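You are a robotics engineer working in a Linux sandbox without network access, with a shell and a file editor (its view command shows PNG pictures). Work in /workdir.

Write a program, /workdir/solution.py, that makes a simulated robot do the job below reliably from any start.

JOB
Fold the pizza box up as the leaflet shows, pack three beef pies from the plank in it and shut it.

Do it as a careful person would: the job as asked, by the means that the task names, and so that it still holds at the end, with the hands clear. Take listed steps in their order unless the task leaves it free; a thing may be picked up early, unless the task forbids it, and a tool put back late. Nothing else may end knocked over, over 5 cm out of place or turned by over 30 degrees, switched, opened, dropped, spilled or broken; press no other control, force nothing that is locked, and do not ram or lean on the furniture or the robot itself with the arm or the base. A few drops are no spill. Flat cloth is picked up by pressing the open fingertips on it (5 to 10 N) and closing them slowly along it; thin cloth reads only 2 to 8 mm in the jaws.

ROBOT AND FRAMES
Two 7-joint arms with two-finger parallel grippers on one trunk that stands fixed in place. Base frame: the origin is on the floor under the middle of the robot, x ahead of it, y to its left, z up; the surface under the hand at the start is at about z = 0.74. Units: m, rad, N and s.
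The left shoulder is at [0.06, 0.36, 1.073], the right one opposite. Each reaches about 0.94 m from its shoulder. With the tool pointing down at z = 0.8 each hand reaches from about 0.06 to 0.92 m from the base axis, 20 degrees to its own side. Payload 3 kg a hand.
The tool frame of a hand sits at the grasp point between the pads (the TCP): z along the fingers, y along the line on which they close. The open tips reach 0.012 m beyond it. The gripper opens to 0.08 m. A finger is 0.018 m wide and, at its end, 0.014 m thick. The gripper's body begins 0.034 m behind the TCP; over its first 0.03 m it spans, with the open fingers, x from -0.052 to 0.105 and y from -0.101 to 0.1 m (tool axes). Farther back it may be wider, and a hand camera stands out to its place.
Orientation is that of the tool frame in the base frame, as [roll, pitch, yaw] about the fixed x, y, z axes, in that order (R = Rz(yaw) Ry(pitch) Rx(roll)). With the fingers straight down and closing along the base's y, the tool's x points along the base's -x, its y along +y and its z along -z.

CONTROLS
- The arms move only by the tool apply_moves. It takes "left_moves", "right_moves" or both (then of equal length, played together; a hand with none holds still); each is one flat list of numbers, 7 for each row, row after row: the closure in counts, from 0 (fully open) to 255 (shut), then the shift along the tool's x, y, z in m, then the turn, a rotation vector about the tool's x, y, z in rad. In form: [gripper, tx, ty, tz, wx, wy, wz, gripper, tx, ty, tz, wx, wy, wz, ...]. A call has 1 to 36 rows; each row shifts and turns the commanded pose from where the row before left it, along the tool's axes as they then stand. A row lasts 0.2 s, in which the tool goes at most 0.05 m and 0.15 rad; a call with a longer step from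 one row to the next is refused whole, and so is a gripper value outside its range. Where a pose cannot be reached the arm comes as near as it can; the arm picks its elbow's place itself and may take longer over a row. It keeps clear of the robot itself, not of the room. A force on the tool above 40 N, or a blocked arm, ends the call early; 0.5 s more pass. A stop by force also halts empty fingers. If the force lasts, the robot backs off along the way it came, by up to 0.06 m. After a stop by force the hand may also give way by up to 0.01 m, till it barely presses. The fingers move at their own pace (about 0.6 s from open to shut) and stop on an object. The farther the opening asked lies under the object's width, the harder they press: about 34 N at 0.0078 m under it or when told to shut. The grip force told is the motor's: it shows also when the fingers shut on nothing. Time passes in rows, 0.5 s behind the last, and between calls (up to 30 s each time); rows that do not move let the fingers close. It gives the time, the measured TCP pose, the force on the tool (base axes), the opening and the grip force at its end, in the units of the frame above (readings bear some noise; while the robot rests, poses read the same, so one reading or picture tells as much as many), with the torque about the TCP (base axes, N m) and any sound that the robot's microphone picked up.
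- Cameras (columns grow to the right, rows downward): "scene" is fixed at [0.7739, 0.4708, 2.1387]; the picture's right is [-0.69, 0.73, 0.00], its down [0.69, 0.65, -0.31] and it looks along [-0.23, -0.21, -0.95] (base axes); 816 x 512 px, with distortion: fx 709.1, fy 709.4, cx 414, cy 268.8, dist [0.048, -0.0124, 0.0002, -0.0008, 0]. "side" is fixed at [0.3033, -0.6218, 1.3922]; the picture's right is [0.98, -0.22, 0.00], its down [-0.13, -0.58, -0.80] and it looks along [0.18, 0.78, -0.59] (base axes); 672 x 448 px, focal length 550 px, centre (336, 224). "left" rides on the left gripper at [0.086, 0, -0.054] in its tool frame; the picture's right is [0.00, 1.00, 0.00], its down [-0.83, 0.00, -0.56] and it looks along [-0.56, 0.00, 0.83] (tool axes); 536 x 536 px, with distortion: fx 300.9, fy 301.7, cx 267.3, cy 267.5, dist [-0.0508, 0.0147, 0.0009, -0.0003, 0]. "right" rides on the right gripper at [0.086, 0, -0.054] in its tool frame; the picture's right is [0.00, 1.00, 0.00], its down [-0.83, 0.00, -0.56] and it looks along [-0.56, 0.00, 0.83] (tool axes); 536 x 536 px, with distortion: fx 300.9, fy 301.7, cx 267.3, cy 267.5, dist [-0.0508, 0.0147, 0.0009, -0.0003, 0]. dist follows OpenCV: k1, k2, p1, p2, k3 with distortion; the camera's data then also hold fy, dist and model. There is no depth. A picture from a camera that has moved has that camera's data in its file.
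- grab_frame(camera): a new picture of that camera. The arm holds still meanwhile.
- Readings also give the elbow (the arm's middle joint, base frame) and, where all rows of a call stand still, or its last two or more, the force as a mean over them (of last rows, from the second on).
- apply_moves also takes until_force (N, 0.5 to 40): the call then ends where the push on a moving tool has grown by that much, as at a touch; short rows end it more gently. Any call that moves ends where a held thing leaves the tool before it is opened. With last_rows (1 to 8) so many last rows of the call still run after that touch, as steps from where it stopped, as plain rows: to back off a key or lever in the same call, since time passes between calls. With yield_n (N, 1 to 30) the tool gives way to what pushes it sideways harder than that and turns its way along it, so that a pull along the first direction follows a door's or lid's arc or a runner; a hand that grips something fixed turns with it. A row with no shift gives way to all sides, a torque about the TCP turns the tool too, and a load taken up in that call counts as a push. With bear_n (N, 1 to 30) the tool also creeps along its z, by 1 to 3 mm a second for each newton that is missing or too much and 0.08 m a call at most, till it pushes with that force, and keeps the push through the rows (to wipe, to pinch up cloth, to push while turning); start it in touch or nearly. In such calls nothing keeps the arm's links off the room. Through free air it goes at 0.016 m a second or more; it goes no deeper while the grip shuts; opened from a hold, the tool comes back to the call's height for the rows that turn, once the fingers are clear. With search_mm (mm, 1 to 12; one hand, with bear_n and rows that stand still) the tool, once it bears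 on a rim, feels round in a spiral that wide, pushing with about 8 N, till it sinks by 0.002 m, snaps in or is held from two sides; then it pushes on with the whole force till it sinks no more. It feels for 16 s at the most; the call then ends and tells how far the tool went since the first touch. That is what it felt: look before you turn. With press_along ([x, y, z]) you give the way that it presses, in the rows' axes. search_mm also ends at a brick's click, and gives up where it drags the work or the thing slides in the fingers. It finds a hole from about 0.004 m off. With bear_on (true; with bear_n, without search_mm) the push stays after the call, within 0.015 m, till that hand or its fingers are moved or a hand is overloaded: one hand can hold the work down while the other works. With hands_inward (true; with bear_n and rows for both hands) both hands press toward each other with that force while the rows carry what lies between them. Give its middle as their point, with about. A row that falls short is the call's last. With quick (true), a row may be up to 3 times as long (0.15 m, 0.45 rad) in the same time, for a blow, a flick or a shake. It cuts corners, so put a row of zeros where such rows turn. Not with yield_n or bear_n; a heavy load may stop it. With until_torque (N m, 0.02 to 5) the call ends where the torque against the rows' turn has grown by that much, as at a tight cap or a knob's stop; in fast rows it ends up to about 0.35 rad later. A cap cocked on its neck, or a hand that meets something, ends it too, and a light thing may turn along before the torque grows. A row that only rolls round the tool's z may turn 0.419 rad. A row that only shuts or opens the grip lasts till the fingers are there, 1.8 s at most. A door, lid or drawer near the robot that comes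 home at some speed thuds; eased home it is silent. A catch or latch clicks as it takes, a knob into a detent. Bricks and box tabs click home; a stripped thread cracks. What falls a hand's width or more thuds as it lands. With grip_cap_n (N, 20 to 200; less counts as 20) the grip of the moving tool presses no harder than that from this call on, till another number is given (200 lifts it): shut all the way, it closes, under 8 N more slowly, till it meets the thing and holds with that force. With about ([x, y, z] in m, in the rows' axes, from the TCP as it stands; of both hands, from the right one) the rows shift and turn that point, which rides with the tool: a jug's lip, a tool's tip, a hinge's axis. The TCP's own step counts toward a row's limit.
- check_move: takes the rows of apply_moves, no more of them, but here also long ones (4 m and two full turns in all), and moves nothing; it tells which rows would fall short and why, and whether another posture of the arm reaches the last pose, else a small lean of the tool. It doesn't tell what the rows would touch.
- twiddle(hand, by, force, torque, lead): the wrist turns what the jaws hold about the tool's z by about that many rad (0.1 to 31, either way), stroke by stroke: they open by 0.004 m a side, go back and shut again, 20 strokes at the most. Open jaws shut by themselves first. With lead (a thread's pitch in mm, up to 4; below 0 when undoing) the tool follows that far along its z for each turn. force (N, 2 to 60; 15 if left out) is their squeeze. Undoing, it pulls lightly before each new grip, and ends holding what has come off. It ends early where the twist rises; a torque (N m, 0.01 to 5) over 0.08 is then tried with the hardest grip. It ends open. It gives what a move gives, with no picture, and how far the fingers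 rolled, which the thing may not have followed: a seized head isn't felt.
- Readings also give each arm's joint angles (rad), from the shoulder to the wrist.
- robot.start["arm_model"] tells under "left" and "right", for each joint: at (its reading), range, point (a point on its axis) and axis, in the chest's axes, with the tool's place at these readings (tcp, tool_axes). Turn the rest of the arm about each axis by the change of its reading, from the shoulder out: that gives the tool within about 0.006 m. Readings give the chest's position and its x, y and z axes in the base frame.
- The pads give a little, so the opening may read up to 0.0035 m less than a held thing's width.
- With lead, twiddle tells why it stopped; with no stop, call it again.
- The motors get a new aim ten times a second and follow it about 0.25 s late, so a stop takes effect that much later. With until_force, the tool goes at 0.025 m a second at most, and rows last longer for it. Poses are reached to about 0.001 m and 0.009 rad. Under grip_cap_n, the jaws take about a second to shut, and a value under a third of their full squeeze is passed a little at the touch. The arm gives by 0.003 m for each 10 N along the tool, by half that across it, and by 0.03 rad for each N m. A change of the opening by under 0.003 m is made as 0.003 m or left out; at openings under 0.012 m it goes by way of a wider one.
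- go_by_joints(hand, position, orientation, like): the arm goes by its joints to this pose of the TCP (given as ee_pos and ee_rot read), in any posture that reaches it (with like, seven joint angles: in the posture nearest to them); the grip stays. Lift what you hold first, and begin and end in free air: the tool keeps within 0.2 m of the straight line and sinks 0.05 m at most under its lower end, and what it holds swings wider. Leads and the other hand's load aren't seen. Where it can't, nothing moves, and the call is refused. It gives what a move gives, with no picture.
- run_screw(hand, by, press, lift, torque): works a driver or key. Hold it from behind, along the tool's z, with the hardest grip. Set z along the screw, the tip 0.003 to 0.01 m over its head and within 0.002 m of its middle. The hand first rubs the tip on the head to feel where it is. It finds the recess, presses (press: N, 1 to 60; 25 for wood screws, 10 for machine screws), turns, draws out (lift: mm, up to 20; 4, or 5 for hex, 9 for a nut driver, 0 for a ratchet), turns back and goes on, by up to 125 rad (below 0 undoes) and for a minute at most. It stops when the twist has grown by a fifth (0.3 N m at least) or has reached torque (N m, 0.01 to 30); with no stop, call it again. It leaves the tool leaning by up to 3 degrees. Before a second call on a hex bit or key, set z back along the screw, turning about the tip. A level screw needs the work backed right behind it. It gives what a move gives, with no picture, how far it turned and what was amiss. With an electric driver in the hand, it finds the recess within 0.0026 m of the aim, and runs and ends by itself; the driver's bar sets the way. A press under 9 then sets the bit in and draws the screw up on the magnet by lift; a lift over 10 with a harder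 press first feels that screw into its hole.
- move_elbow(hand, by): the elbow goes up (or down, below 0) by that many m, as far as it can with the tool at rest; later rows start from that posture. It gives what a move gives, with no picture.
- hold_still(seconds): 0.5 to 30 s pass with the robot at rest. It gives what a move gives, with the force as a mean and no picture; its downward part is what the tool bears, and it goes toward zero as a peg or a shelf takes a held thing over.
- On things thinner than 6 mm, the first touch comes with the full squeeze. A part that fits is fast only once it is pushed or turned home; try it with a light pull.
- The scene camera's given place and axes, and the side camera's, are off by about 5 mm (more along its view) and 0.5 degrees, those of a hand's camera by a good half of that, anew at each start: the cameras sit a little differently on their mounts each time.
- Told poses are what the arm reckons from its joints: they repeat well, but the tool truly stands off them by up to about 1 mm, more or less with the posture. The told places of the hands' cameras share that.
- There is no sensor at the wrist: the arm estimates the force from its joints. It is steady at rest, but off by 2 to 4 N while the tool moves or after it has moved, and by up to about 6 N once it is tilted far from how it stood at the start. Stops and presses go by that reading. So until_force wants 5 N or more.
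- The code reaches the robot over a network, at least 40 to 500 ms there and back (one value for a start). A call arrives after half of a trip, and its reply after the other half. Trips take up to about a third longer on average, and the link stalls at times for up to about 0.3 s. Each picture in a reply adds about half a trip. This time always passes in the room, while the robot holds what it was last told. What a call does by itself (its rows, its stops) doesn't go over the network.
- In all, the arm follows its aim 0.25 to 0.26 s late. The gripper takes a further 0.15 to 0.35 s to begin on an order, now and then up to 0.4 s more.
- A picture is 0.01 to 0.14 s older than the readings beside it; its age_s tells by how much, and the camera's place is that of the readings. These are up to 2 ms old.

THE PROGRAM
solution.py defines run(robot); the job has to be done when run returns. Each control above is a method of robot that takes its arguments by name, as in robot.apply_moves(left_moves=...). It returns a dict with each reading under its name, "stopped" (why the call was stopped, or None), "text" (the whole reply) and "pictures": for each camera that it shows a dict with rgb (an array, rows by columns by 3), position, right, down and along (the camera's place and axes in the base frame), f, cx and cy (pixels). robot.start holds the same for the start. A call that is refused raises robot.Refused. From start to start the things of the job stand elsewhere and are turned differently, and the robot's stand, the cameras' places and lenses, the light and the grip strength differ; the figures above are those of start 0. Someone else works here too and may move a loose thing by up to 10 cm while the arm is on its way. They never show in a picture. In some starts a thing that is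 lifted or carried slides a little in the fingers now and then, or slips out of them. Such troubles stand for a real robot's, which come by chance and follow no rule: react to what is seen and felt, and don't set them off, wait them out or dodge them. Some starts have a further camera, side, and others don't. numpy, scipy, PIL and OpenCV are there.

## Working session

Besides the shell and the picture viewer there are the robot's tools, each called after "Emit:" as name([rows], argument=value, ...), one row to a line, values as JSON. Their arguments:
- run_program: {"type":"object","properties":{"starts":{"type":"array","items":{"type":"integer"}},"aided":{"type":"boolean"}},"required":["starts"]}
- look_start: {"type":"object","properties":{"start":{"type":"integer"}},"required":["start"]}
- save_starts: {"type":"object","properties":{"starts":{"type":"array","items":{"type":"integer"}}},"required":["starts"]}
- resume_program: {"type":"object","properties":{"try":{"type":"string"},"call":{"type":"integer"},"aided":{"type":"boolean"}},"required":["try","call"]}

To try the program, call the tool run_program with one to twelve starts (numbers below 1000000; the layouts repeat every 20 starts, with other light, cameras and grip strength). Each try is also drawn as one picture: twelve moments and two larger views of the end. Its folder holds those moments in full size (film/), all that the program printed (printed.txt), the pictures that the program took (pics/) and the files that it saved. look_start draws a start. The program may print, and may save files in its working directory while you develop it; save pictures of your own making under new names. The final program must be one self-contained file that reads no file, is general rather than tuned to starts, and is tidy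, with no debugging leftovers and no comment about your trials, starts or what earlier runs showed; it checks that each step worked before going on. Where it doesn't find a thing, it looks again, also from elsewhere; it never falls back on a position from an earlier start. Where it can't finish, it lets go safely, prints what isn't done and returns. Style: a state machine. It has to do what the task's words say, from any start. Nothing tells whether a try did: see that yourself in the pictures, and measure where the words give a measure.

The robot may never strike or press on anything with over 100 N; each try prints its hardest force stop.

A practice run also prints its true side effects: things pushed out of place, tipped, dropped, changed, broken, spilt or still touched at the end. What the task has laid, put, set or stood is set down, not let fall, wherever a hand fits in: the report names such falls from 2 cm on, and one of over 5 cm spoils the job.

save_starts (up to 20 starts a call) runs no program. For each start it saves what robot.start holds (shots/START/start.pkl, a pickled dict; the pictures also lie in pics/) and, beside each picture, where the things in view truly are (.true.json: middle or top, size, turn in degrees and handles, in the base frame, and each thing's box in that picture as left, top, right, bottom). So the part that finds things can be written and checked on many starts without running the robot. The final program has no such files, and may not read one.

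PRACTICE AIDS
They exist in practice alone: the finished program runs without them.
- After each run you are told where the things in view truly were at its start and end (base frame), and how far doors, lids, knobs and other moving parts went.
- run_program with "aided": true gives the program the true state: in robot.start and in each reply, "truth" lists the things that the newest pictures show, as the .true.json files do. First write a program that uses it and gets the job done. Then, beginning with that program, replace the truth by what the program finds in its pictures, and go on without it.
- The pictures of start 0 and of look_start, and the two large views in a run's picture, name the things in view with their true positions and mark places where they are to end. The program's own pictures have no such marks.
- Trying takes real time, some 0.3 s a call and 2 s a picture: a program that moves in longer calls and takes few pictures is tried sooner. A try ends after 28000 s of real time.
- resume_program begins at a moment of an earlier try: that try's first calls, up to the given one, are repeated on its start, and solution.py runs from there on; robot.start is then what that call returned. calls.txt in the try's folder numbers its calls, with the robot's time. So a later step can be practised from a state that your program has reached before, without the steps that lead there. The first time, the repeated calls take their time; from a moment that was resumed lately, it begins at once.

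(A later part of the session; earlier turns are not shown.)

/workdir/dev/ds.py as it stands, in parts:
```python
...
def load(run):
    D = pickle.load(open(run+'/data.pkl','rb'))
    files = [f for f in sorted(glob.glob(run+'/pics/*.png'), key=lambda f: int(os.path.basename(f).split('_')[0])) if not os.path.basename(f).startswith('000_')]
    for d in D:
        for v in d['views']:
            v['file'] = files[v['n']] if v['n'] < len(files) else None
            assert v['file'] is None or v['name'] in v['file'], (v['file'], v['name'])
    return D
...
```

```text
truly, at the end (base frame, m): pizza box middle [0.436, 0.025, 0.741], turned 180.0 degrees; beef pie middle [0.394, 0.06, 0.757], turned 92.0 degrees; pizza box inside top [0.436, 0.023, 0.743], turned 180.0 degrees; beef pie middle [0.478, 0.06, 0.757], turned 120.0 degrees; beef pie middle [0.435, -0.002, 0.757], turned 171.0 degrees; pizza box wall top middle [0.436, 0.119, 0.79], turned to 79.6 degrees (shut 90.0, open 0.0); pizza box lid middle [0.436, 0.021, 0.789], turned to 89.8 degrees (shut 90.0, open 0.0); pizza box lid flap middle [0.436, 0.109, 0.769], turned to 99.1 degrees (shut 90.0, open 0.0); pizza box inner wall middle [0.436, 0.115, 0.767], turned to 99.4 degrees (shut 90.0, open 0.0); pizza box front wall middle [0.436, 0.122, 0.766], turned to 89.5 degrees (shut 90.0, open 0.0); pizza box left front ear middle [0.499, 0.118, 0.766], turned to 89.6 degrees (shut 90.0, open 0.0); pizza box right front ear middle [0.374, 0.119, 0.766], turned to 89.6 degrees (shut 90.0, open 0.0); pizza box left lid wing middle [0.524, 0.024, 0.77], turned to 87.6 degrees (shut 90.0, open 0.0); pizza box right lid wing middle [0.348, 0.024, 0.77], turned to 87.6 degrees (shut 90.0, open 0.0); pizza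 box back wall middle [0.436, -0.071, 0.766], turned to 90.5 degrees (shut 90.0, open 0.0); pizza box left side middle [0.528, 0.025, 0.766], turned to 89.1 degrees (shut 90.0, open 0.0)
truly, parts that move: pizza box left side turns from 90 (shut) to 0 (open) degrees: 0 at the start, 0 to 136.9 on the way, 89.1 at the end; pizza box left back ear turns from 90 (shut) to 0 (open) degrees: 0 at the start, -3.6 to 156.4 on the way, 90 at the end; pizza box left front ear turns from 90 (shut) to 0 (open) degrees: -0 at the start, -3.4 to 157.2 on the way, 89.6 at the end; pizza box back wall turns from 90 (shut) to 0 (open) degrees: -0 at the start, -0.7 to 90.5 on the way, 90.5 at the end; pizza box front wall turns from 90 (shut) to 0 (open) degrees: -0 at the start, -0.1 to 90.6 on the way, 89.5 at the end; pizza box right front ear turns from 90 (shut) to 0 (open) degrees: -0 at the start, -3.8 to 156.5 on the way, 89.6 at the end; pizza box wall top turns from 90 (shut) to 0 (open) degrees: -0 at the start, -0.2 to 89 on the way, 79.6 at the end; pizza box inner wall turns from 90 (shut) to 0 (open) degrees: 0 at the start, 0 to 109.1 on the way, 99.4 at the end
The box is folded, packed and shut.

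start 206: the program ran to its end; ended at 690 s after 350 calls; force stops 1, the hardest at 40 N; side effects: none; picture: runs/134_start206/film.png
truly, at the start (base frame, m): pizza box middle [0.437, 0.114, 0.741], turned 174.0 degrees; beef pie middle [0.481, 0.493, 0.766], turned -34.0 degrees; pizza box inside top [0.436, 0.112, 0.743], turned 174.0 degrees; beef pie middle [0.572, 0.532, 0.766], turned -74.0 degrees; beef pie middle [0.384, 0.477, 0.766], turned 6.0 degrees; plank middle [0.48, 0.498, 0.746], turned 106.0 degrees; pizza box back wall middle [0.424, -0.007, 0.741], turned to -0.0 degrees (shut 90.0, open 0.0); pizza box right side middle [0.322, 0.126, 0.741], turned to 0.0 degrees (shut 90.0, open 0.0); pizza box right back ear middle [0.309, 0.006, 0.741], turned to 0.0 degrees (shut 90.0, open 0.0); pizza box left side middle [0.552, 0.101, 0.741], turned to 0.0 degrees (shut 90.0, open 0.0); pizza box left back ear middle [0.539, -0.018, 0.741], turned to 0.0 degrees (shut 90.0, open 0.0); pizza box front wall middle [0.449, 0.234, 0.741], turned to -0.0 degrees (shut 90.0, open 0.0); pizza box lid middle [0.412, -0.121, 0.741], turned to 0.0 degrees (shut 90.0, open 0.0); pizza box right front ear middle [0.335, 0.247, 0.741], turned to -0.0 degrees (shut 90.0, open 0.0); pizza box right lid wing middle [0.306, -0.114, 0.741], turned to 0.0 degrees (shut 90.0, open 0.0); pizza box wall top middle [0.452, 0.261, 0.741], turned to -0.0 degrees (shut 90.0, open 0.0)
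truly, at the end (base frame, m): pizza box middle [0.433, 0.011, 0.741], turned -179.0 degrees; beef pie middle [0.39, 0.043, 0.757], turned -82.0 degrees; pizza box inside top [0.433, 0.009, 0.743], turned -179.0 degrees; beef pie middle [0.476, 0.045, 0.757], turned -122.0 degrees; beef pie middle [0.435, -0.016, 0.757], turned -163.0 degrees; pizza box wall top middle [0.432, 0.104, 0.79], turned to 79.7 degrees (shut 90.0, open 0.0); pizza box lid middle [0.433, 0.006, 0.789], turned to 89.7 degrees (shut 90.0, open 0.0); pizza box lid flap middle [0.432, 0.094, 0.77], turned to 100.0 degrees (shut 90.0, open 0.0); pizza box inner wall middle [0.432, 0.1, 0.767], turned to 99.3 degrees (shut 90.0, open 0.0); pizza box front wall middle [0.431, 0.108, 0.766], turned to 89.5 degrees (shut 90.0, open 0.0); pizza box right front ear middle [0.369, 0.103, 0.766], turned to 89.6 degrees (shut 90.0, open 0.0); pizza box left front ear middle [0.494, 0.105, 0.766], turned to 89.6 degrees (shut 90.0, open 0.0); pizza box right lid wing middle [0.345, 0.008, 0.77], turned to 87.6 degrees (shut 90.0, open 0.0); pizza box left lid wing middle [0.52, 0.01, 0.77], turned to 87.6 degrees (shut 90.0, open 0.0); pizza box right side middle [0.341, 0.01, 0.766], turned to 89.1 degrees (shut 90.0, open 0.0); pizza box back wall middle [0.434, -0.086, 0.766], turned to 90.4 degrees (shut 90.0, open 0.0)
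truly, parts that move: pizza box back wall turns from 90 (shut) to 0 (open) degrees: -0 at the start, -2.6 to 90.5 on the way, 90.4 at the end; pizza box right side turns from 90 (shut) to 0 (open) degrees: 0 at the start, 0 to 135.1 on the way, 89.1 at the end; pizza box right back ear turns from 90 (shut) to 0 (open) degrees: 0 at the start, -1.1 to 157.3 on the way, 90.2 at the end; pizza box left side turns from 90 (shut) to 0 (open) degrees: 0 at the start, 0 to 138.5 on the way, 89.1 at the end; pizza box left back ear turns from 90 (shut) to 0 (open) degrees: 0 at the start, -6.1 to 156.5 on the way, 89.9 at the end; pizza box front wall turns from 90 (shut) to 0 (open) degrees: -0 at the start, -0.1 to 90.6 on the way, 89.5 at the end; pizza box lid turns from 90 (shut) to 0 (open) degrees: 0 at the start, -2 to 89.7 on the way, 89.7 at the end; pizza box right front ear turns from 90 (shut) to 0 (open) degrees: -0 at the start, -1 to 156.7 on the way, 89.6 at the end
While folding the front ears: stopped in row 12 (right hand): the force on the tool passed its limit at 40 N (the readings are from after the stop); the commanded pose is now the measured one
The box is folded, packed and shut.

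start 207: the program ran to its end; ended at 656 s after 341 calls; force stops 0; side effects: none; picture: runs/134_start207/film.png
truly, at the start (base frame, m): pizza box middle [0.418, -0.062, 0.741], turned -167.0 degrees; beef pie middle [0.47, 0.28, 0.766], turned 64.0 degrees; pizza box inside top [0.419, -0.064, 0.743], turned -167.0 degrees; beef pie middle [0.524, 0.468, 0.766], turned -16.0 degrees; beef pie middle [0.508, 0.37, 0.766], turned 24.0 degrees; plank middle [0.502, 0.372, 0.746], turned 164.0 degrees; pizza box left side middle [0.531, -0.036, 0.741], turned to 0.0 degrees (shut 90.0, open 0.0); box leaflet middle [0.789, -0.04, 0.873], turned -93.0 degrees; pizza box left front ear middle [0.503, 0.083, 0.741], turned to -0.0 degrees (shut 90.0, open 0.0); pizza box left back ear middle [0.558, -0.153, 0.741], turned to 0.0 degrees (shut 90.0, open 0.0); pizza box front wall middle [0.391, 0.055, 0.741], turned to -0.0 degrees (shut 90.0, open 0.0); pizza box wall top middle [0.384, 0.082, 0.741], turned to -0.0 degrees (shut 90.0, open 0.0); pizza box inner wall middle [0.378, 0.108, 0.741], turned to 0.0 degrees (shut 90.0, open 0.0); pizza box back wall middle [0.446, -0.18, 0.741], turned to -0.0 degrees (shut 90.0, open 0.0); pizza box right side middle [0.306, -0.089, 0.741], turned to 0.0 degrees (shut 90.0, open 0.0); pizza box left lid wing middle [0.576, -0.271, 0.741], turned to 0.0 degrees (shut 90.0, open 0.0)
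truly, at the end (base frame, m): pizza box middle [0.433, -0.008, 0.741], turned -179.0 degrees; beef pie middle [0.39, 0.024, 0.757], turned 65.0 degrees; pizza box inside top [0.433, -0.01, 0.743], turned -179.0 degrees; beef pie middle [0.476, 0.025, 0.757], turned -10.0 degrees; pizza box wall top middle [0.432, 0.085, 0.79], turned to 80.2 degrees (shut 90.0, open 0.0); pizza box lid middle [0.433, -0.013, 0.79], turned to 89.4 degrees (shut 90.0, open 0.0); pizza box lid flap middle [0.432, 0.075, 0.771], turned to 100.3 degrees (shut 90.0, open 0.0); pizza box inner wall middle [0.432, 0.082, 0.767], turned to 98.9 degrees (shut 90.0, open 0.0); pizza box front wall middle [0.432, 0.089, 0.766], turned to 89.5 degrees (shut 90.0, open 0.0); pizza box right front ear middle [0.369, 0.085, 0.766], turned to 89.6 degrees (shut 90.0, open 0.0); pizza box left front ear middle [0.494, 0.086, 0.766], turned to 89.6 degrees (shut 90.0, open 0.0); pizza box right lid wing middle [0.345, -0.01, 0.771], turned to 87.6 degrees (shut 90.0, open 0.0); pizza box left lid wing middle [0.52, -0.009, 0.771], turned to 87.6 degrees (shut 90.0, open 0.0); pizza box back wall middle [0.434, -0.105, 0.766], turned to 90.4 degrees (shut 90.0, open 0.0); pizza box right side middle [0.341, -0.009, 0.766], turned to 89.1 degrees (shut 90.0, open 0.0); pizza box left side middle [0.524, -0.007, 0.766], turned to 89.1 degrees (shut 90.0, open 0.0)
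truly, parts that move: pizza box left side turns from 90 (shut) to 0 (open) degrees: 0 at the start, 0 to 138.2 on the way, 89.1 at the end; pizza box left front ear turns from 90 (shut) to 0 (open) degrees: -0 at the start, -5.4 to 156.6 on the way, 89.6 at the end; pizza box left back ear turns from 90 (shut) to 0 (open) degrees: 0 at the start, -5.5 to 156.4 on the way, 89.9 at the end; pizza box front wall turns from 90 (shut) to 0 (open) degrees: -0 at the start, -0.3 to 90.6 on the way, 89.5 at the end; pizza box wall top turns from 90 (shut) to 0 (open) degrees: -0 at the start, -0.2 to 90.4 on the way, 80.2 at the end; pizza box inner wall turns from 90 (shut) to 0 (open) degrees: 0 at the start, 0 to 110.9 on the way, 98.9 at the end; pizza box back wall turns from 90 (shut) to 0 (open) degrees: -0 at the start, -0.7 to 90.5 on the way, 90.4 at the end; pizza box right side turns from 90 (shut) to 0 (open) degrees: 0 at the start, 0 to 134.5 on the way, 89.1 at the end
The box is folded, packed and shut.

start 208: the program ran to its end; ended at 907 s after 376 calls; force stops 2, the hardest at 40 N; side effects: none; picture: runs/134_start208/film.png
truly, at the start (base frame, m): pizza box middle [0.439, 0.03, 0.741], turned -164.0 degrees; beef pie middle [0.529, 0.37, 0.766], turned 69.0 degrees; pizza box inside top [0.44, 0.028, 0.743], turned -164.0 degrees; beef pie middle [0.566, 0.278, 0.766], turned 109.0 degrees; beef pie middle [0.472, 0.45, 0.766], turned 29.0 degrees; plank middle [0.524, 0.367, 0.746], turned -151.0 degrees; pizza box back wall middle [0.472, -0.086, 0.741], turned to -0.0 degrees (shut 90.0, open 0.0); pizza box inner wall middle [0.391, 0.198, 0.741], turned to 0.0 degrees (shut 90.0, open 0.0); pizza box left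 back ear middle [0.583, -0.054, 0.741], turned to 0.0 degrees (shut 90.0, open 0.0); pizza box wall top middle [0.399, 0.172, 0.741], turned to -0.0 degrees (shut 90.0, open 0.0); pizza box left side middle [0.551, 0.061, 0.741], turned to 0.0 degrees (shut 90.0, open 0.0); pizza box right back ear middle [0.361, -0.117, 0.741], turned to 0.0 degrees (shut 90.0, open 0.0); pizza box lid middle [0.504, -0.197, 0.741], turned to 0.0 degrees (shut 90.0, open 0.0); pizza box front wall middle [0.406, 0.146, 0.741], turned to -0.0 degrees (shut 90.0, open 0.0); pizza box left front ear middle [0.517, 0.179, 0.741], turned to -0.0 degrees (shut 90.0, open 0.0); pizza box right side middle [0.328, -0.002, 0.741], turned to 0.0 degrees (shut 90.0, open 0.0)
truly, at the end (base frame, m): pizza box middle [0.438, 0.008, 0.741], turned -179.0 degrees; beef pie middle [0.397, 0.04, 0.757], turned 109.0 degrees; pizza box inside top [0.438, 0.006, 0.743], turned -179.0 degrees; beef pie middle [0.48, 0.04, 0.757], turned 35.0 degrees; beef pie middle [0.438, -0.02, 0.757], turned -60.0 degrees; pizza box wall top middle [0.437, 0.101, 0.79], turned to 80.1 degrees (shut 90.0, open 0.0); pizza box lid middle [0.438, 0.003, 0.789], turned to 89.5 degrees (shut 90.0, open 0.0); pizza box lid flap middle [0.437, 0.091, 0.77], turned to 99.7 degrees (shut 90.0, open 0.0); pizza box inner wall middle [0.437, 0.097, 0.767], turned to 98.9 degrees (shut 90.0, open 0.0); pizza box front wall middle [0.437, 0.104, 0.766], turned to 89.5 degrees (shut 90.0, open 0.0); pizza box left front ear middle [0.499, 0.102, 0.766], turned to 89.6 degrees (shut 90.0, open 0.0); pizza box right front ear middle [0.374, 0.1, 0.766], turned to 89.6 degrees (shut 90.0, open 0.0); pizza box left lid wing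 middle [0.526, 0.008, 0.771], turned to 87.6 degrees (shut 90.0, open 0.0); pizza box right lid wing middle [0.351, 0.005, 0.771], turned to 87.6 degrees (shut 90.0, open 0.0); pizza box left side middle [0.53, 0.009, 0.766], turned to 89.1 degrees (shut 90.0, open 0.0); pizza box right side middle [0.346, 0.006, 0.766], turned to 89.1 degrees (shut 90.0, open 0.0)
truly, parts that move: pizza box back wall turns from 90 (shut) to 0 (open) degrees: -0 at the start, -2.6 to 90.5 on the way, 90.5 at the end; pizza box inner wall turns from 90 (shut) to 0 (open) degrees: 0 at the start, 0 to 108.7 on the way, 98.9 at the end; pizza box left back ear turns from 90 (shut) to 0 (open) degrees: 0 at the start, -5.1 to 156.6 on the way, 90.3 at the end; pizza box wall top turns from 90 (shut) to 0 (open) degrees: -0 at the start, -0.2 to 92.1 on the way, 80.1 at the end; pizza box left side turns from 90 (shut) to 0 (open) degrees: 0 at the start, 0 to 137.9 on the way, 89.1 at the end; pizza box right back ear turns from 90 (shut) to 0 (open) degrees: 0 at the start, -1 to 156 on the way, 90.2 at the end; pizza box lid turns from 90 (shut) to 0 (open) degrees: 0 at the start, -1.9 to 89.5 on the way, 89.5 at the end; pizza box front wall turns from 90 (shut) to 0 (open) degrees: -0 at the start, -0.1 to 90.7 on the way, 89.5 at the end
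While lifting the wings: stopped in row 6 (right hand): the force on the tool passed its limit at 40 N (the readings are from after the stop); the commanded pose is now the measured one
While lifting the wings: stopped in row 6 (right hand): the force on the tool passed its limit at 40 N (the readings are from after the stop); the commanded pose is now the measured one
The box is folded, packed and shut.

start 209: the program ran to its end; ended at 692 s after 328 calls; force stops 0; side effects: none; picture: runs/134_start209/film.png
truly, at the start (base frame, m): pizza box middle [0.415, -0.004, 0.741], turned -172.0 degrees; beef pie middle [0.537, 0.335, 0.766], turned 138.0 degrees; pizza box inside top [0.416, -0.006, 0.743], turned -172.0 degrees; beef pie middle [0.635, 0.337, 0.766], turned 178.0 degrees; beef pie middle [0.441, 0.31, 0.766], turned 98.0 degrees; pizza box left back ear middle [0.546, -0.108, 0.741], turned to 0.0 degrees (shut 90.0, open 0.0); pizza box left side middle [0.53, 0.012, 0.741], turned to 0.0 degrees (shut 90.0, open 0.0); plank middle [0.538, 0.329, 0.746], turned -82.0 degrees; pizza box back wall middle [0.432, -0.124, 0.741], turned to -0.0 degrees (shut 90.0, open 0.0); pizza box left lid wing middle [0.553, -0.227, 0.741], turned to 0.0 degrees (shut 90.0, open 0.0); pizza box left front ear middle [0.513, 0.133, 0.741], turned to -0.0 degrees (shut 90.0, open 0.0); pizza box lid middle [0.448, -0.238, 0.741], turned to 0.0 degrees (shut 90.0, open 0.0); pizza box front wall middle [0.399, 0.115, 0.741], turned to -0.0 degrees (shut 90.0, open 0.0); pizza box right back ear middle [0.318, -0.14, 0.741], turned to 0.0 degrees (shut 90.0, open 0.0); pizza box right side middle [0.301, -0.021, 0.741], turned to 0.0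 degrees (shut 90.0, open 0.0); pizza box wall top middle [0.395, 0.142, 0.741], turned to -0.0 degrees (shut 90.0, open 0.0)
truly, at the end (base frame, m): pizza box middle [0.439, 0.026, 0.741], turned -179.0 degrees; beef pie middle [0.397, 0.06, 0.757], turned 100.0 degrees; pizza box inside top [0.44, 0.025, 0.743], turned -179.0 degrees; beef pie middle [0.441, 0.001, 0.757], turned 172.0 degrees; pizza box wall top middle [0.438, 0.12, 0.79], turned to 80.1 degrees (shut 90.0, open 0.0); pizza box lid middle [0.44, 0.022, 0.789], turned to 89.9 degrees (shut 90.0, open 0.0); pizza box lid flap middle [0.438, 0.11, 0.769], turned to 99.1 degrees (shut 90.0, open 0.0); pizza box inner wall middle [0.438, 0.116, 0.767], turned to 98.9 degrees (shut 90.0, open 0.0); pizza box front wall middle [0.438, 0.123, 0.766], turned to 89.5 degrees (shut 90.0, open 0.0); pizza box right front ear middle [0.376, 0.119, 0.766], turned to 89.6 degrees (shut 90.0, open 0.0); pizza box left front ear middle [0.501, 0.121, 0.766], turned to 89.6 degrees (shut 90.0, open 0.0); pizza box right lid wing middle [0.352, 0.024, 0.77], turned to 87.7 degrees (shut 90.0, open 0.0); pizza box left lid wing middle [0.527, 0.026, 0.77], turned to 87.6 degrees (shut 90.0, open 0.0); pizza box right side middle [0.348, 0.025, 0.766], turned to 89.2 degrees (shut 90.0, open 0.0); pizza box left side middle [0.531, 0.028, 0.766], turned to 89.2 degrees (shut 90.0, open 0.0); pizza box back wall middle [0.441, -0.07, 0.766], turned to 90.5 degrees (shut 90.0, open 0.0)
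truly, parts that move: pizza box left back ear turns from 90 (shut) to 0 (open) degrees: 0 at the start, -6.8 to 157.1 on the way, 90.4 at the end; pizza box left side turns from 90 (shut) to 0 (open) degrees: 0 at the start, 0 to 139 on the way, 89.2 at the end; pizza box back wall turns from 90 (shut) to 0 (open) degrees: -0 at the start, -0.7 to 90.5 on the way, 90.5 at the end; pizza box left lid wing turns from 90 (shut) to 0 (open) degrees: 0 at the start, 0 to 95.1 on the way, 87.6 at the end; pizza box left front ear turns from 90 (shut) to 0 (open) degrees: -0 at the start, -6.6 to 157.3 on the way, 89.6 at the end; pizza box lid turns from 90 (shut) to 0 (open) degrees: 0 at the start, -1.9 to 89.9 on the way, 89.9 at the end; pizza box front wall turns from 90 (shut) to 0 (open) degrees: -0 at the start, -0.8 to 90.7 on the way, 89.5 at the end; pizza box right back ear turns from 90 (shut) to 0 (open) degrees: 0 at the start, -2 to 157 on the way, 90.7 at the end
The box is folded, packed and shut.

start 210: the program ran to its end; ended at 959 s after 400 calls; force stops 0; side effects: none; picture: runs/134_start210/film.png
truly, at the start (base frame, m): pizza box middle [0.606, 0.196, 0.741], turned 171.0 degrees; beef pie middle [0.68, 0.505, 0.766], turned -94.0 degrees; pizza box inside top [0.606, 0.194, 0.743], turned 171.0 degrees; beef pie middle [0.581, 0.499, 0.766], turned -54.0 degrees; beef pie middle [0.484, 0.517, 0.766], turned -14.0 degrees; pizza box right back ear middle [0.474, 0.095, 0.741], turned to 0.0 degrees (shut 90.0, open 0.0); pizza box right lid wing middle [0.465, -0.024, 0.741], turned to 0.0 degrees (shut 90.0, open 0.0); pizza box back wall middle [0.588, 0.077, 0.741], turned to -0.0 degrees (shut 90.0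, open 0.0); pizza box lid middle [0.57, -0.037, 0.741], turned to 0.0 degrees (shut 90.0, open 0.0); pizza box right side middle [0.492, 0.214, 0.741], turned to 0.0 degrees (shut 90.0, open 0.0); pizza box lid flap middle [0.553, -0.147, 0.741], turned to 0.0 degrees (shut 90.0, open 0.0); pizza box left back ear middle [0.702, 0.06, 0.741], turned to 0.0 degrees (shut 90.0, open 0.0); pizza box left lid wing middle [0.674, -0.057, 0.741], turned to 0.0 degrees (shut 90.0, open 0.0); pizza box left side middle [0.72, 0.178, 0.741], turned to 0.0 degrees (shut 90.0, open 0.0); pizza box right front ear middle [0.511, 0.335, 0.741], turned to -0.0 degrees (shut 90.0, open 0.0); pizza box front wall middle [0.625, 0.315, 0.741], turned to -0.0 degrees (shut 90.0, open 0.0)
truly, at the end (base frame, m): pizza box middle [0.5, 0.019, 0.741], turned 179.0 degrees; beef pie middle [0.46, 0.054, 0.757], turned -145.0 degrees; pizza box inside top [0.5, 0.017, 0.743], turned 179.0 degrees; beef pie middle [0.543, 0.053, 0.757], turned 177.0 degrees; beef pie middle [0.5, -0.008, 0.757], turned -105.0 degrees; pizza box wall top middle [0.501, 0.113, 0.79], turned to 80.1 degrees (shut 90.0, open 0.0); pizza box lid middle [0.5, 0.014, 0.789], turned to 90.0 degrees (shut 90.0, open 0.0); pizza box lid flap middle [0.501, 0.102, 0.769], turned to 99.8 degrees (shut 90.0, open 0.0); pizza box inner wall middle [0.501, 0.109, 0.767], turned to 98.9 degrees (shut 90.0, open 0.0); pizza box front wall middle [0.501, 0.116, 0.766], turned to 89.5 degrees (shut 90.0, open 0.0); pizza box right front ear middle [0.439, 0.113, 0.766], turned to 89.6 degrees (shut 90.0, open 0.0); pizza box left front ear middle [0.564, 0.112, 0.766], turned to 89.6 degrees (shut 90.0, open 0.0); pizza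 box right lid wing middle [0.412, 0.019, 0.77], turned to 87.7 degrees (shut 90.0, open 0.0); pizza box left lid wing middle [0.588, 0.016, 0.77], turned to 87.7 degrees (shut 90.0, open 0.0); pizza box right side middle [0.408, 0.02, 0.766], turned to 89.2 degrees (shut 90.0, open 0.0); pizza box left side middle [0.592, 0.018, 0.766], turned to 89.2 degrees (shut 90.0, open 0.0)
truly, parts that move: pizza box right back ear turns from 90 (shut) to 0 (open) degrees: 0 at the start, 0 to 157.3 on the way, 91 at the end; pizza box right lid wing turns from 90 (shut) to 0 (open) degrees: 0 at the start, -0.1 to 99.3 on the way, 87.7 at the end; pizza box back wall turns from 90 (shut) to 0 (open) degrees: -0 at the start, -2.6 to 90.5 on the way, 90.3 at the end; pizza box lid turns from 90 (shut) to 0 (open) degrees: 0 at the start, -1.9 to 90 on the way, 90 at the end; pizza box right side turns from 90 (shut) to 0 (open) degrees: 0 at the start, -0.1 to 130.9 on the way, 89.2 at the end; pizza box lid flap turns from 90 (shut) to 0 (open) degrees: 0 at the start, 0 to 172 on the way, 99.8 at the end; pizza box left back ear turns from 90 (shut) to 0 (open) degrees: 0 at the start, -7.7 to 156.5 on the way, 89.8 at the end; pizza box left lid wing turns from 90 (shut) to 0 (open) degrees: 0 at the start, 0 to 101 on the way, 87.7 at the end
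Not finished: pressing the lid home did not succeed, and the steps after it are not done.

start 211: the program ran to its end; ended at 891 s after 444 calls; force stops 0; side effects: none; picture: runs/134_start211/film.png
truly, at the start (base frame, m): pizza box middle [0.67, 0.062, 0.741], turned 142.0 degrees; beef pie middle [0.676, 0.449, 0.766], turned -50.0 degrees; pizza box inside top [0.669, 0.061, 0.743], turned 142.0 degrees; beef pie middle [0.578, 0.461, 0.766], turned -10.0 degrees; beef pie middle [0.774, 0.46, 0.766], turned -90.0 degrees; pizza box back wall middle [0.597, -0.033, 0.741], turned to -0.0 degrees (shut 90.0, open 0.0); plank middle [0.676, 0.455, 0.746], turned 90.0 degrees; pizza box left back ear middle [0.688, -0.103, 0.741], turned to 0.0 degrees (shut 90.0, open 0.0); pizza box lid middle [0.526, -0.124, 0.741], turned to 0.0 degrees (shut 90.0, open 0.0); pizza box right back ear middle [0.506, 0.038, 0.741], turned to 0.0 degrees (shut 90.0, open 0.0); pizza box left lid wing middle [0.608, -0.192, 0.741], turned to 0.0 degrees (shut 90.0, open 0.0); pizza box left side middle [0.762, -0.008, 0.741], turned to 0.0 degrees (shut 90.0, open 0.0); pizza box right lid wing middle [0.44, -0.062, 0.741], turned to 0.0 degrees (shut 90.0, open 0.0); pizza box right side middle [0.579, 0.133, 0.741], turned to 0.0 degrees (shut 90.0, open 0.0); pizza box right front ear middle [0.654, 0.23, 0.741], turned to -0.0 degrees (shut 90.0, open 0.0); pizza box lid flap middle [0.458, -0.212, 0.741], turned to 0.0 degrees (shut 90.0, open 0.0)
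truly, at the end (base frame, m): pizza box middle [0.557, -0.019, 0.741], turned -178.0 degrees; beef pie middle [0.516, 0.01, 0.757], turned -138.0 degrees; pizza box inside top [0.557, -0.021, 0.743], turned -178.0 degrees; beef pie middle [0.65, 0.126, 0.754], turned -168.0 degrees; beef pie middle [0.599, 0.013, 0.757], turned -99.0 degrees; pizza box lid flap middle [0.566, -0.277, 0.902], turned to 99.8 degrees (shut 90.0, open 0.0); pizza box lid middle [0.564, -0.224, 0.83], turned to 5.9 degrees (shut 90.0, open 0.0); pizza box right lid wing middle [0.463, -0.221, 0.841], turned to 41.5 degrees (shut 90.0, open 0.0); pizza box left lid wing middle [0.664, -0.214, 0.841], turned to 43.4 degrees (shut 90.0, open 0.0); pizza box wall top middle [0.554, 0.074, 0.79], turned to 80.5 degrees (shut 90.0, open 0.0); pizza box inner wall middle [0.554, 0.071, 0.767], turned to 98.5 degrees (shut 90.0, open 0.0); pizza box front wall middle [0.554, 0.078, 0.766], turned to 89.5 degrees (shut 90.0, open 0.0); pizza box left front ear middle [0.617, 0.076, 0.766], turned to 89.9 degrees (shut 90.0, open 0.0); pizza box right front ear middle [0.491, 0.072, 0.766], turned to 89.6 degrees (shut 90.0, open 0.0); pizza box left side middle [0.649, -0.016, 0.766], turned to 88.6 degrees (shut 90.0, open 0.0); pizza box right side middle [0.465, -0.022, 0.766], turned to 88.7 degrees (shut 90.0, open 0.0)
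truly, parts that move: pizza box back wall turns from 90 (shut) to 0 (open) degrees: -0 at the start, -2.3 to 35.6 on the way, 35.3 at the end; pizza box left back ear turns from 90 (shut) to 0 (open) degrees: 0 at the start, -5.6 to 156 on the way, 89.7 at the end; pizza box lid turns from 90 (shut) to 0 (open) degrees: 0 at the start, -1.9 to 19.6 on the way, 5.9 at the end; pizza box right back ear turns from 90 (shut) to 0 (open) degrees: 0 at the start, -2.6 to 158.4 on the way, 91.1 at the end; pizza box left lid wing turns from 90 (shut) to 0 (open) degrees: 0 at the start, 0 to 89 on the way, 43.4 at the end; pizza box left side turns from 90 (shut) to 0 (open) degrees: 0 at the start, 0 to 138.2 on the way, 88.6 at the end; pizza box right lid wing turns from 90 (shut) to 0 (open) degrees: 0 at the start, 0 to 85.4 on the way, 41.5 at the end; pizza box right side turns from 90 (shut) to 0 (open) degrees: 0 at the start, 0 to 136.2 on the way, 88.7 at the end
While packing the pies: the pie is not between the fingers
While packing the pies: the pie is no longer there
While packing the pies: the pie is no longer there
While packing the pies: the pie is no longer there
While packing the pies: the pie is no longer there
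While packing the pies: the pie is no longer there
While packing the pies: the pie is no longer there
While packing the pies: the pie is no longer there
Not finished: packing the pies did not succeed, and the steps after it are not done.
```

View /workdir/runs/134_start211/film.png

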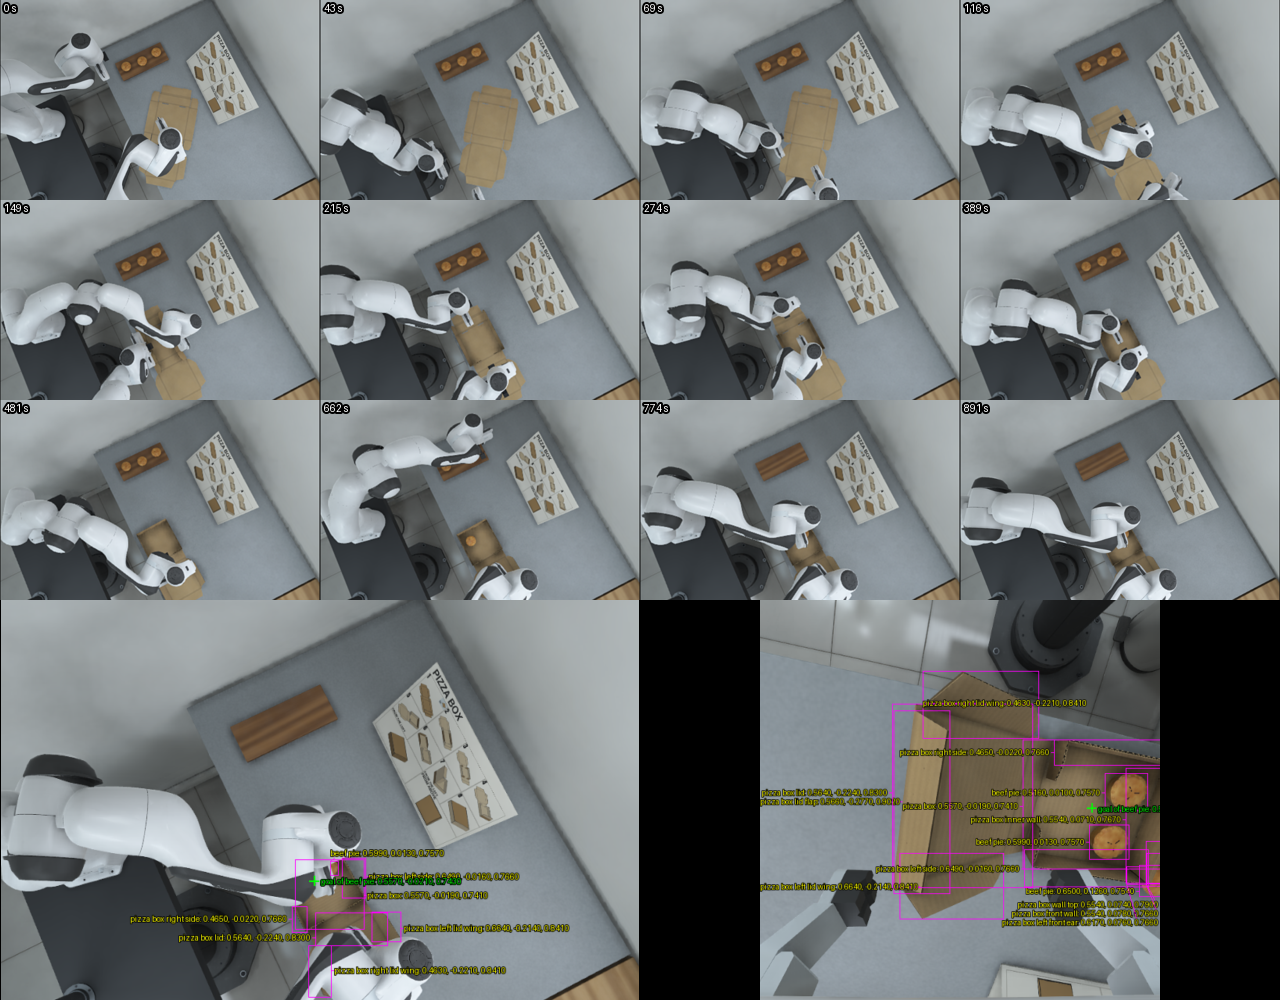

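```bash
cd /workdir; ls runs/134_start211 runs/134_start211/pics | head -30; ls runs/134_start211/pics | wc -l; tail -150 runs/134_start211/calls.txt | cut -c1-200
```

```text
runs/134_start211:
calls.txt
film
film.png
pics
printed.txt
solution.py

runs/134_start211/pics:
000_left.json
000_left.png
000_right.json
000_right.png
000_scene.json
000_scene.png
000_side.json
000_side.png
002_left.json
002_left.png
003_right.json
003_right.png
006_left.json
006_left.png
007_right.json
007_right.png
009_left.json
009_left.png
011_right.json
011_right.png
014_left.json
254
295 665.3 s grab_frame
296 667.2 s apply_moves
297 669.6 s apply_moves
298 670.6 s apply_moves
299 673.3 s hold_still
300 674.6 s apply_moves
301 677.7 s apply_moves
302 680.2 s apply_moves
303 681.5 s hold_still
304 682.7 s hold_still
305 684.0 s hold_still
306 685.2 s hold_still
307 686.5 s hold_still
308 688.4 s apply_moves
309 689.9 s apply_moves
310 691.2 s apply_moves
311 692.5 s apply_moves
312 696.4 s apply_moves
313 696.6 s grab_frame
314 697.0 s grab_frame
315 700.4 s apply_moves
316 701.5 s move_elbow
317 701.7 s grab_frame
318 702.1 s grab_frame
319 704.5 s go_by_joints
320 706.9 s go_by_joints
321 708.5 s apply_moves
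322 708.7 s grab_frame
323 710.3 s apply_moves
324 710.5 s grab_frame
325 712.3 s apply_moves
326 715.8 s go_by_joints
327 716.8 s apply_moves
328 717.0 s grab_frame
329 718.5 s apply_moves
330 718.8 s grab_frame
331 720.7 s apply_moves
332 722.8 s apply_moves
333 723.7 s apply_moves
334 726.5 s hold_still
335 727.6 s apply_moves
336 730.8 s apply_moves
337 733.3 s apply_moves
338 734.4 s apply_moves
339 735.9 s apply_moves
340 738.0 s apply_moves
341 739.8 s apply_moves
342 743.8 s apply_moves
343 744.1 s grab_frame
344 744.5 s grab_frame
345 747.9 s apply_moves
346 748.2 s grab_frame
347 748.5 s grab_frame
348 752.0 s go_by_joints
349 753.1 s apply_moves
350 753.3 s grab_frame
351 754.9 s apply_moves
352 755.1 s grab_frame
353 756.8 s apply_moves
354 760.5 s go_by_joints
355 761.5 s apply_moves
356 761.7 s grab_frame
357 763.2 s apply_moves
358 764.6 s apply_moves
359 770.3 s apply_moves
360 770.6 s grab_frame
361 770.9 s grab_frame
362 774.4 s apply_moves
363 775.4 s move_elbow
364 775.6 s grab_frame
365 776.0 s grab_frame
366 778.4 s go_by_joints
367 780.8 s go_by_joints
368 782.4 s apply_moves
369 782.6 s grab_frame
370 784.2 s apply_moves
371 784.4 s grab_frame
372 786.1 s apply_moves
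373 787.8 s apply_moves
374 791.5 s apply_moves
375 791.7 s grab_frame
376 792.1 s grab_frame
377 795.5 s apply_moves
378 795.8 s grab_frame
379 796.2 s grab_frame
380 799.5 s go_by_joints
381 801.1 s apply_moves
382 801.3 s grab_frame
383 802.9 s apply_moves
384 803.1 s grab_frame
385 804.6 s apply_moves
386 806.4 s apply_moves
387 810.0 s apply_moves
388 810.2 s grab_frame
389 810.6 s grab_frame
390 814.1 s apply_moves
391 814.3 s grab_frame
392 814.7 s grab_frame
393 817.9 s go_by_joints
394 819.5 s apply_moves
395 819.8 s grab_frame
396 821.3 s apply_moves
397 821.5 s grab_frame
398 823.0 s apply_moves
399 824.8 s apply_moves
400 828.3 s apply_moves
401 828.6 s grab_frame
402 828.9 s grab_frame
403 832.4 s apply_moves
404 832.6 s grab_frame
405 833.0 s grab_frame
406 836.3 s go_by_joints
407 837.9 s apply_moves
408 838.2 s grab_frame
409 839.5 s apply_moves
410 839.8 s grab_frame
411 841.3 s apply_moves
412 843.1 s apply_moves
413 846.8 s apply_moves
414 847.0 s grab_frame
415 847.4 s grab_frame
416 851.6 s apply_moves
417 851.9 s grab_frame
418 852.3 s grab_frame
419 856.3 s go_by_joints
420 857.9 s apply_moves
421 858.2 s grab_frame
422 859.7 s apply_moves
423 859.9 s grab_frame
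424 861.4 s apply_moves
425 863.1 s apply_moves
426 866.7 s apply_moves
427 866.9 s grab_frame
428 867.3 s grab_frame
429 870.9 s apply_moves
430 871.1 s grab_frame
431 871.6 s grab_frame
432 874.8 s go_by_joints
433 876.5 s apply_moves
434 876.7 s grab_frame
435 878.3 s apply_moves
436 878.5 s grab_frame
437 880.1 s apply_moves
438 881.8 s apply_moves
439 886.2 s apply_moves
440 886.4 s grab_frame
441 886.8 s grab_frame
442 890.2 s apply_moves
443 890.5 s grab_frame
444 890.9 s grab_frame
```

```bash
cd /workdir; python - <<'E'
from PIL import Image
import glob, json
fs=[f'runs/134_start211/pics/{n}_left.png' for n in (295,313,317,322,324,350,352,356,369,371,382,384)]
W=Image.new('RGB',(4*400,3*400))
for i,f in enumerate(fs):
    try: W.paste(Image.open(f).resize((400,400)),(i%4*400,i//4*400))
    except Exception as e: print(e)
    j=json.load(open(f.replace('.png','.json'))); print(f[-12:], [round(x,3) for x in j['position']])
W.save('/tmp/m.png')
E
ls dev
```

```text
[Errno 2] No such file or directory: 'runs/134_start211/pics/295_left.png'
brief.sh
cam.py
ds.py
e1.py
e10.py
e11.py
e12.py
e13.py
e14.py
e15.py
e16.py
e17.py
e2.py
e3.py
e4.py
e5.py
e6.py
e7.py
e8.py
e9.py
ed.py
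final_v1.py
geo.py
ik.py
last.sh
lib0.py
lib1.py
lib2.py
lib3.py
lib4.py
maps.py
mk.sh
mk2.sh
mont.py
res.py
rs.py
run.py
tr.sh
v0.py
v1.py
v2.py
v3.py
walls.py
x1.py
x2.py
x3.py
x4.py
x5.py
y1.py
y2.py
y3.pyTraceback (most recent call last):
  File "<stdin>", line 8, in <module>
FileNotFoundError: [Errno 2] No such file or directory: 'runs/134_start211/pics/295_left.json'
```

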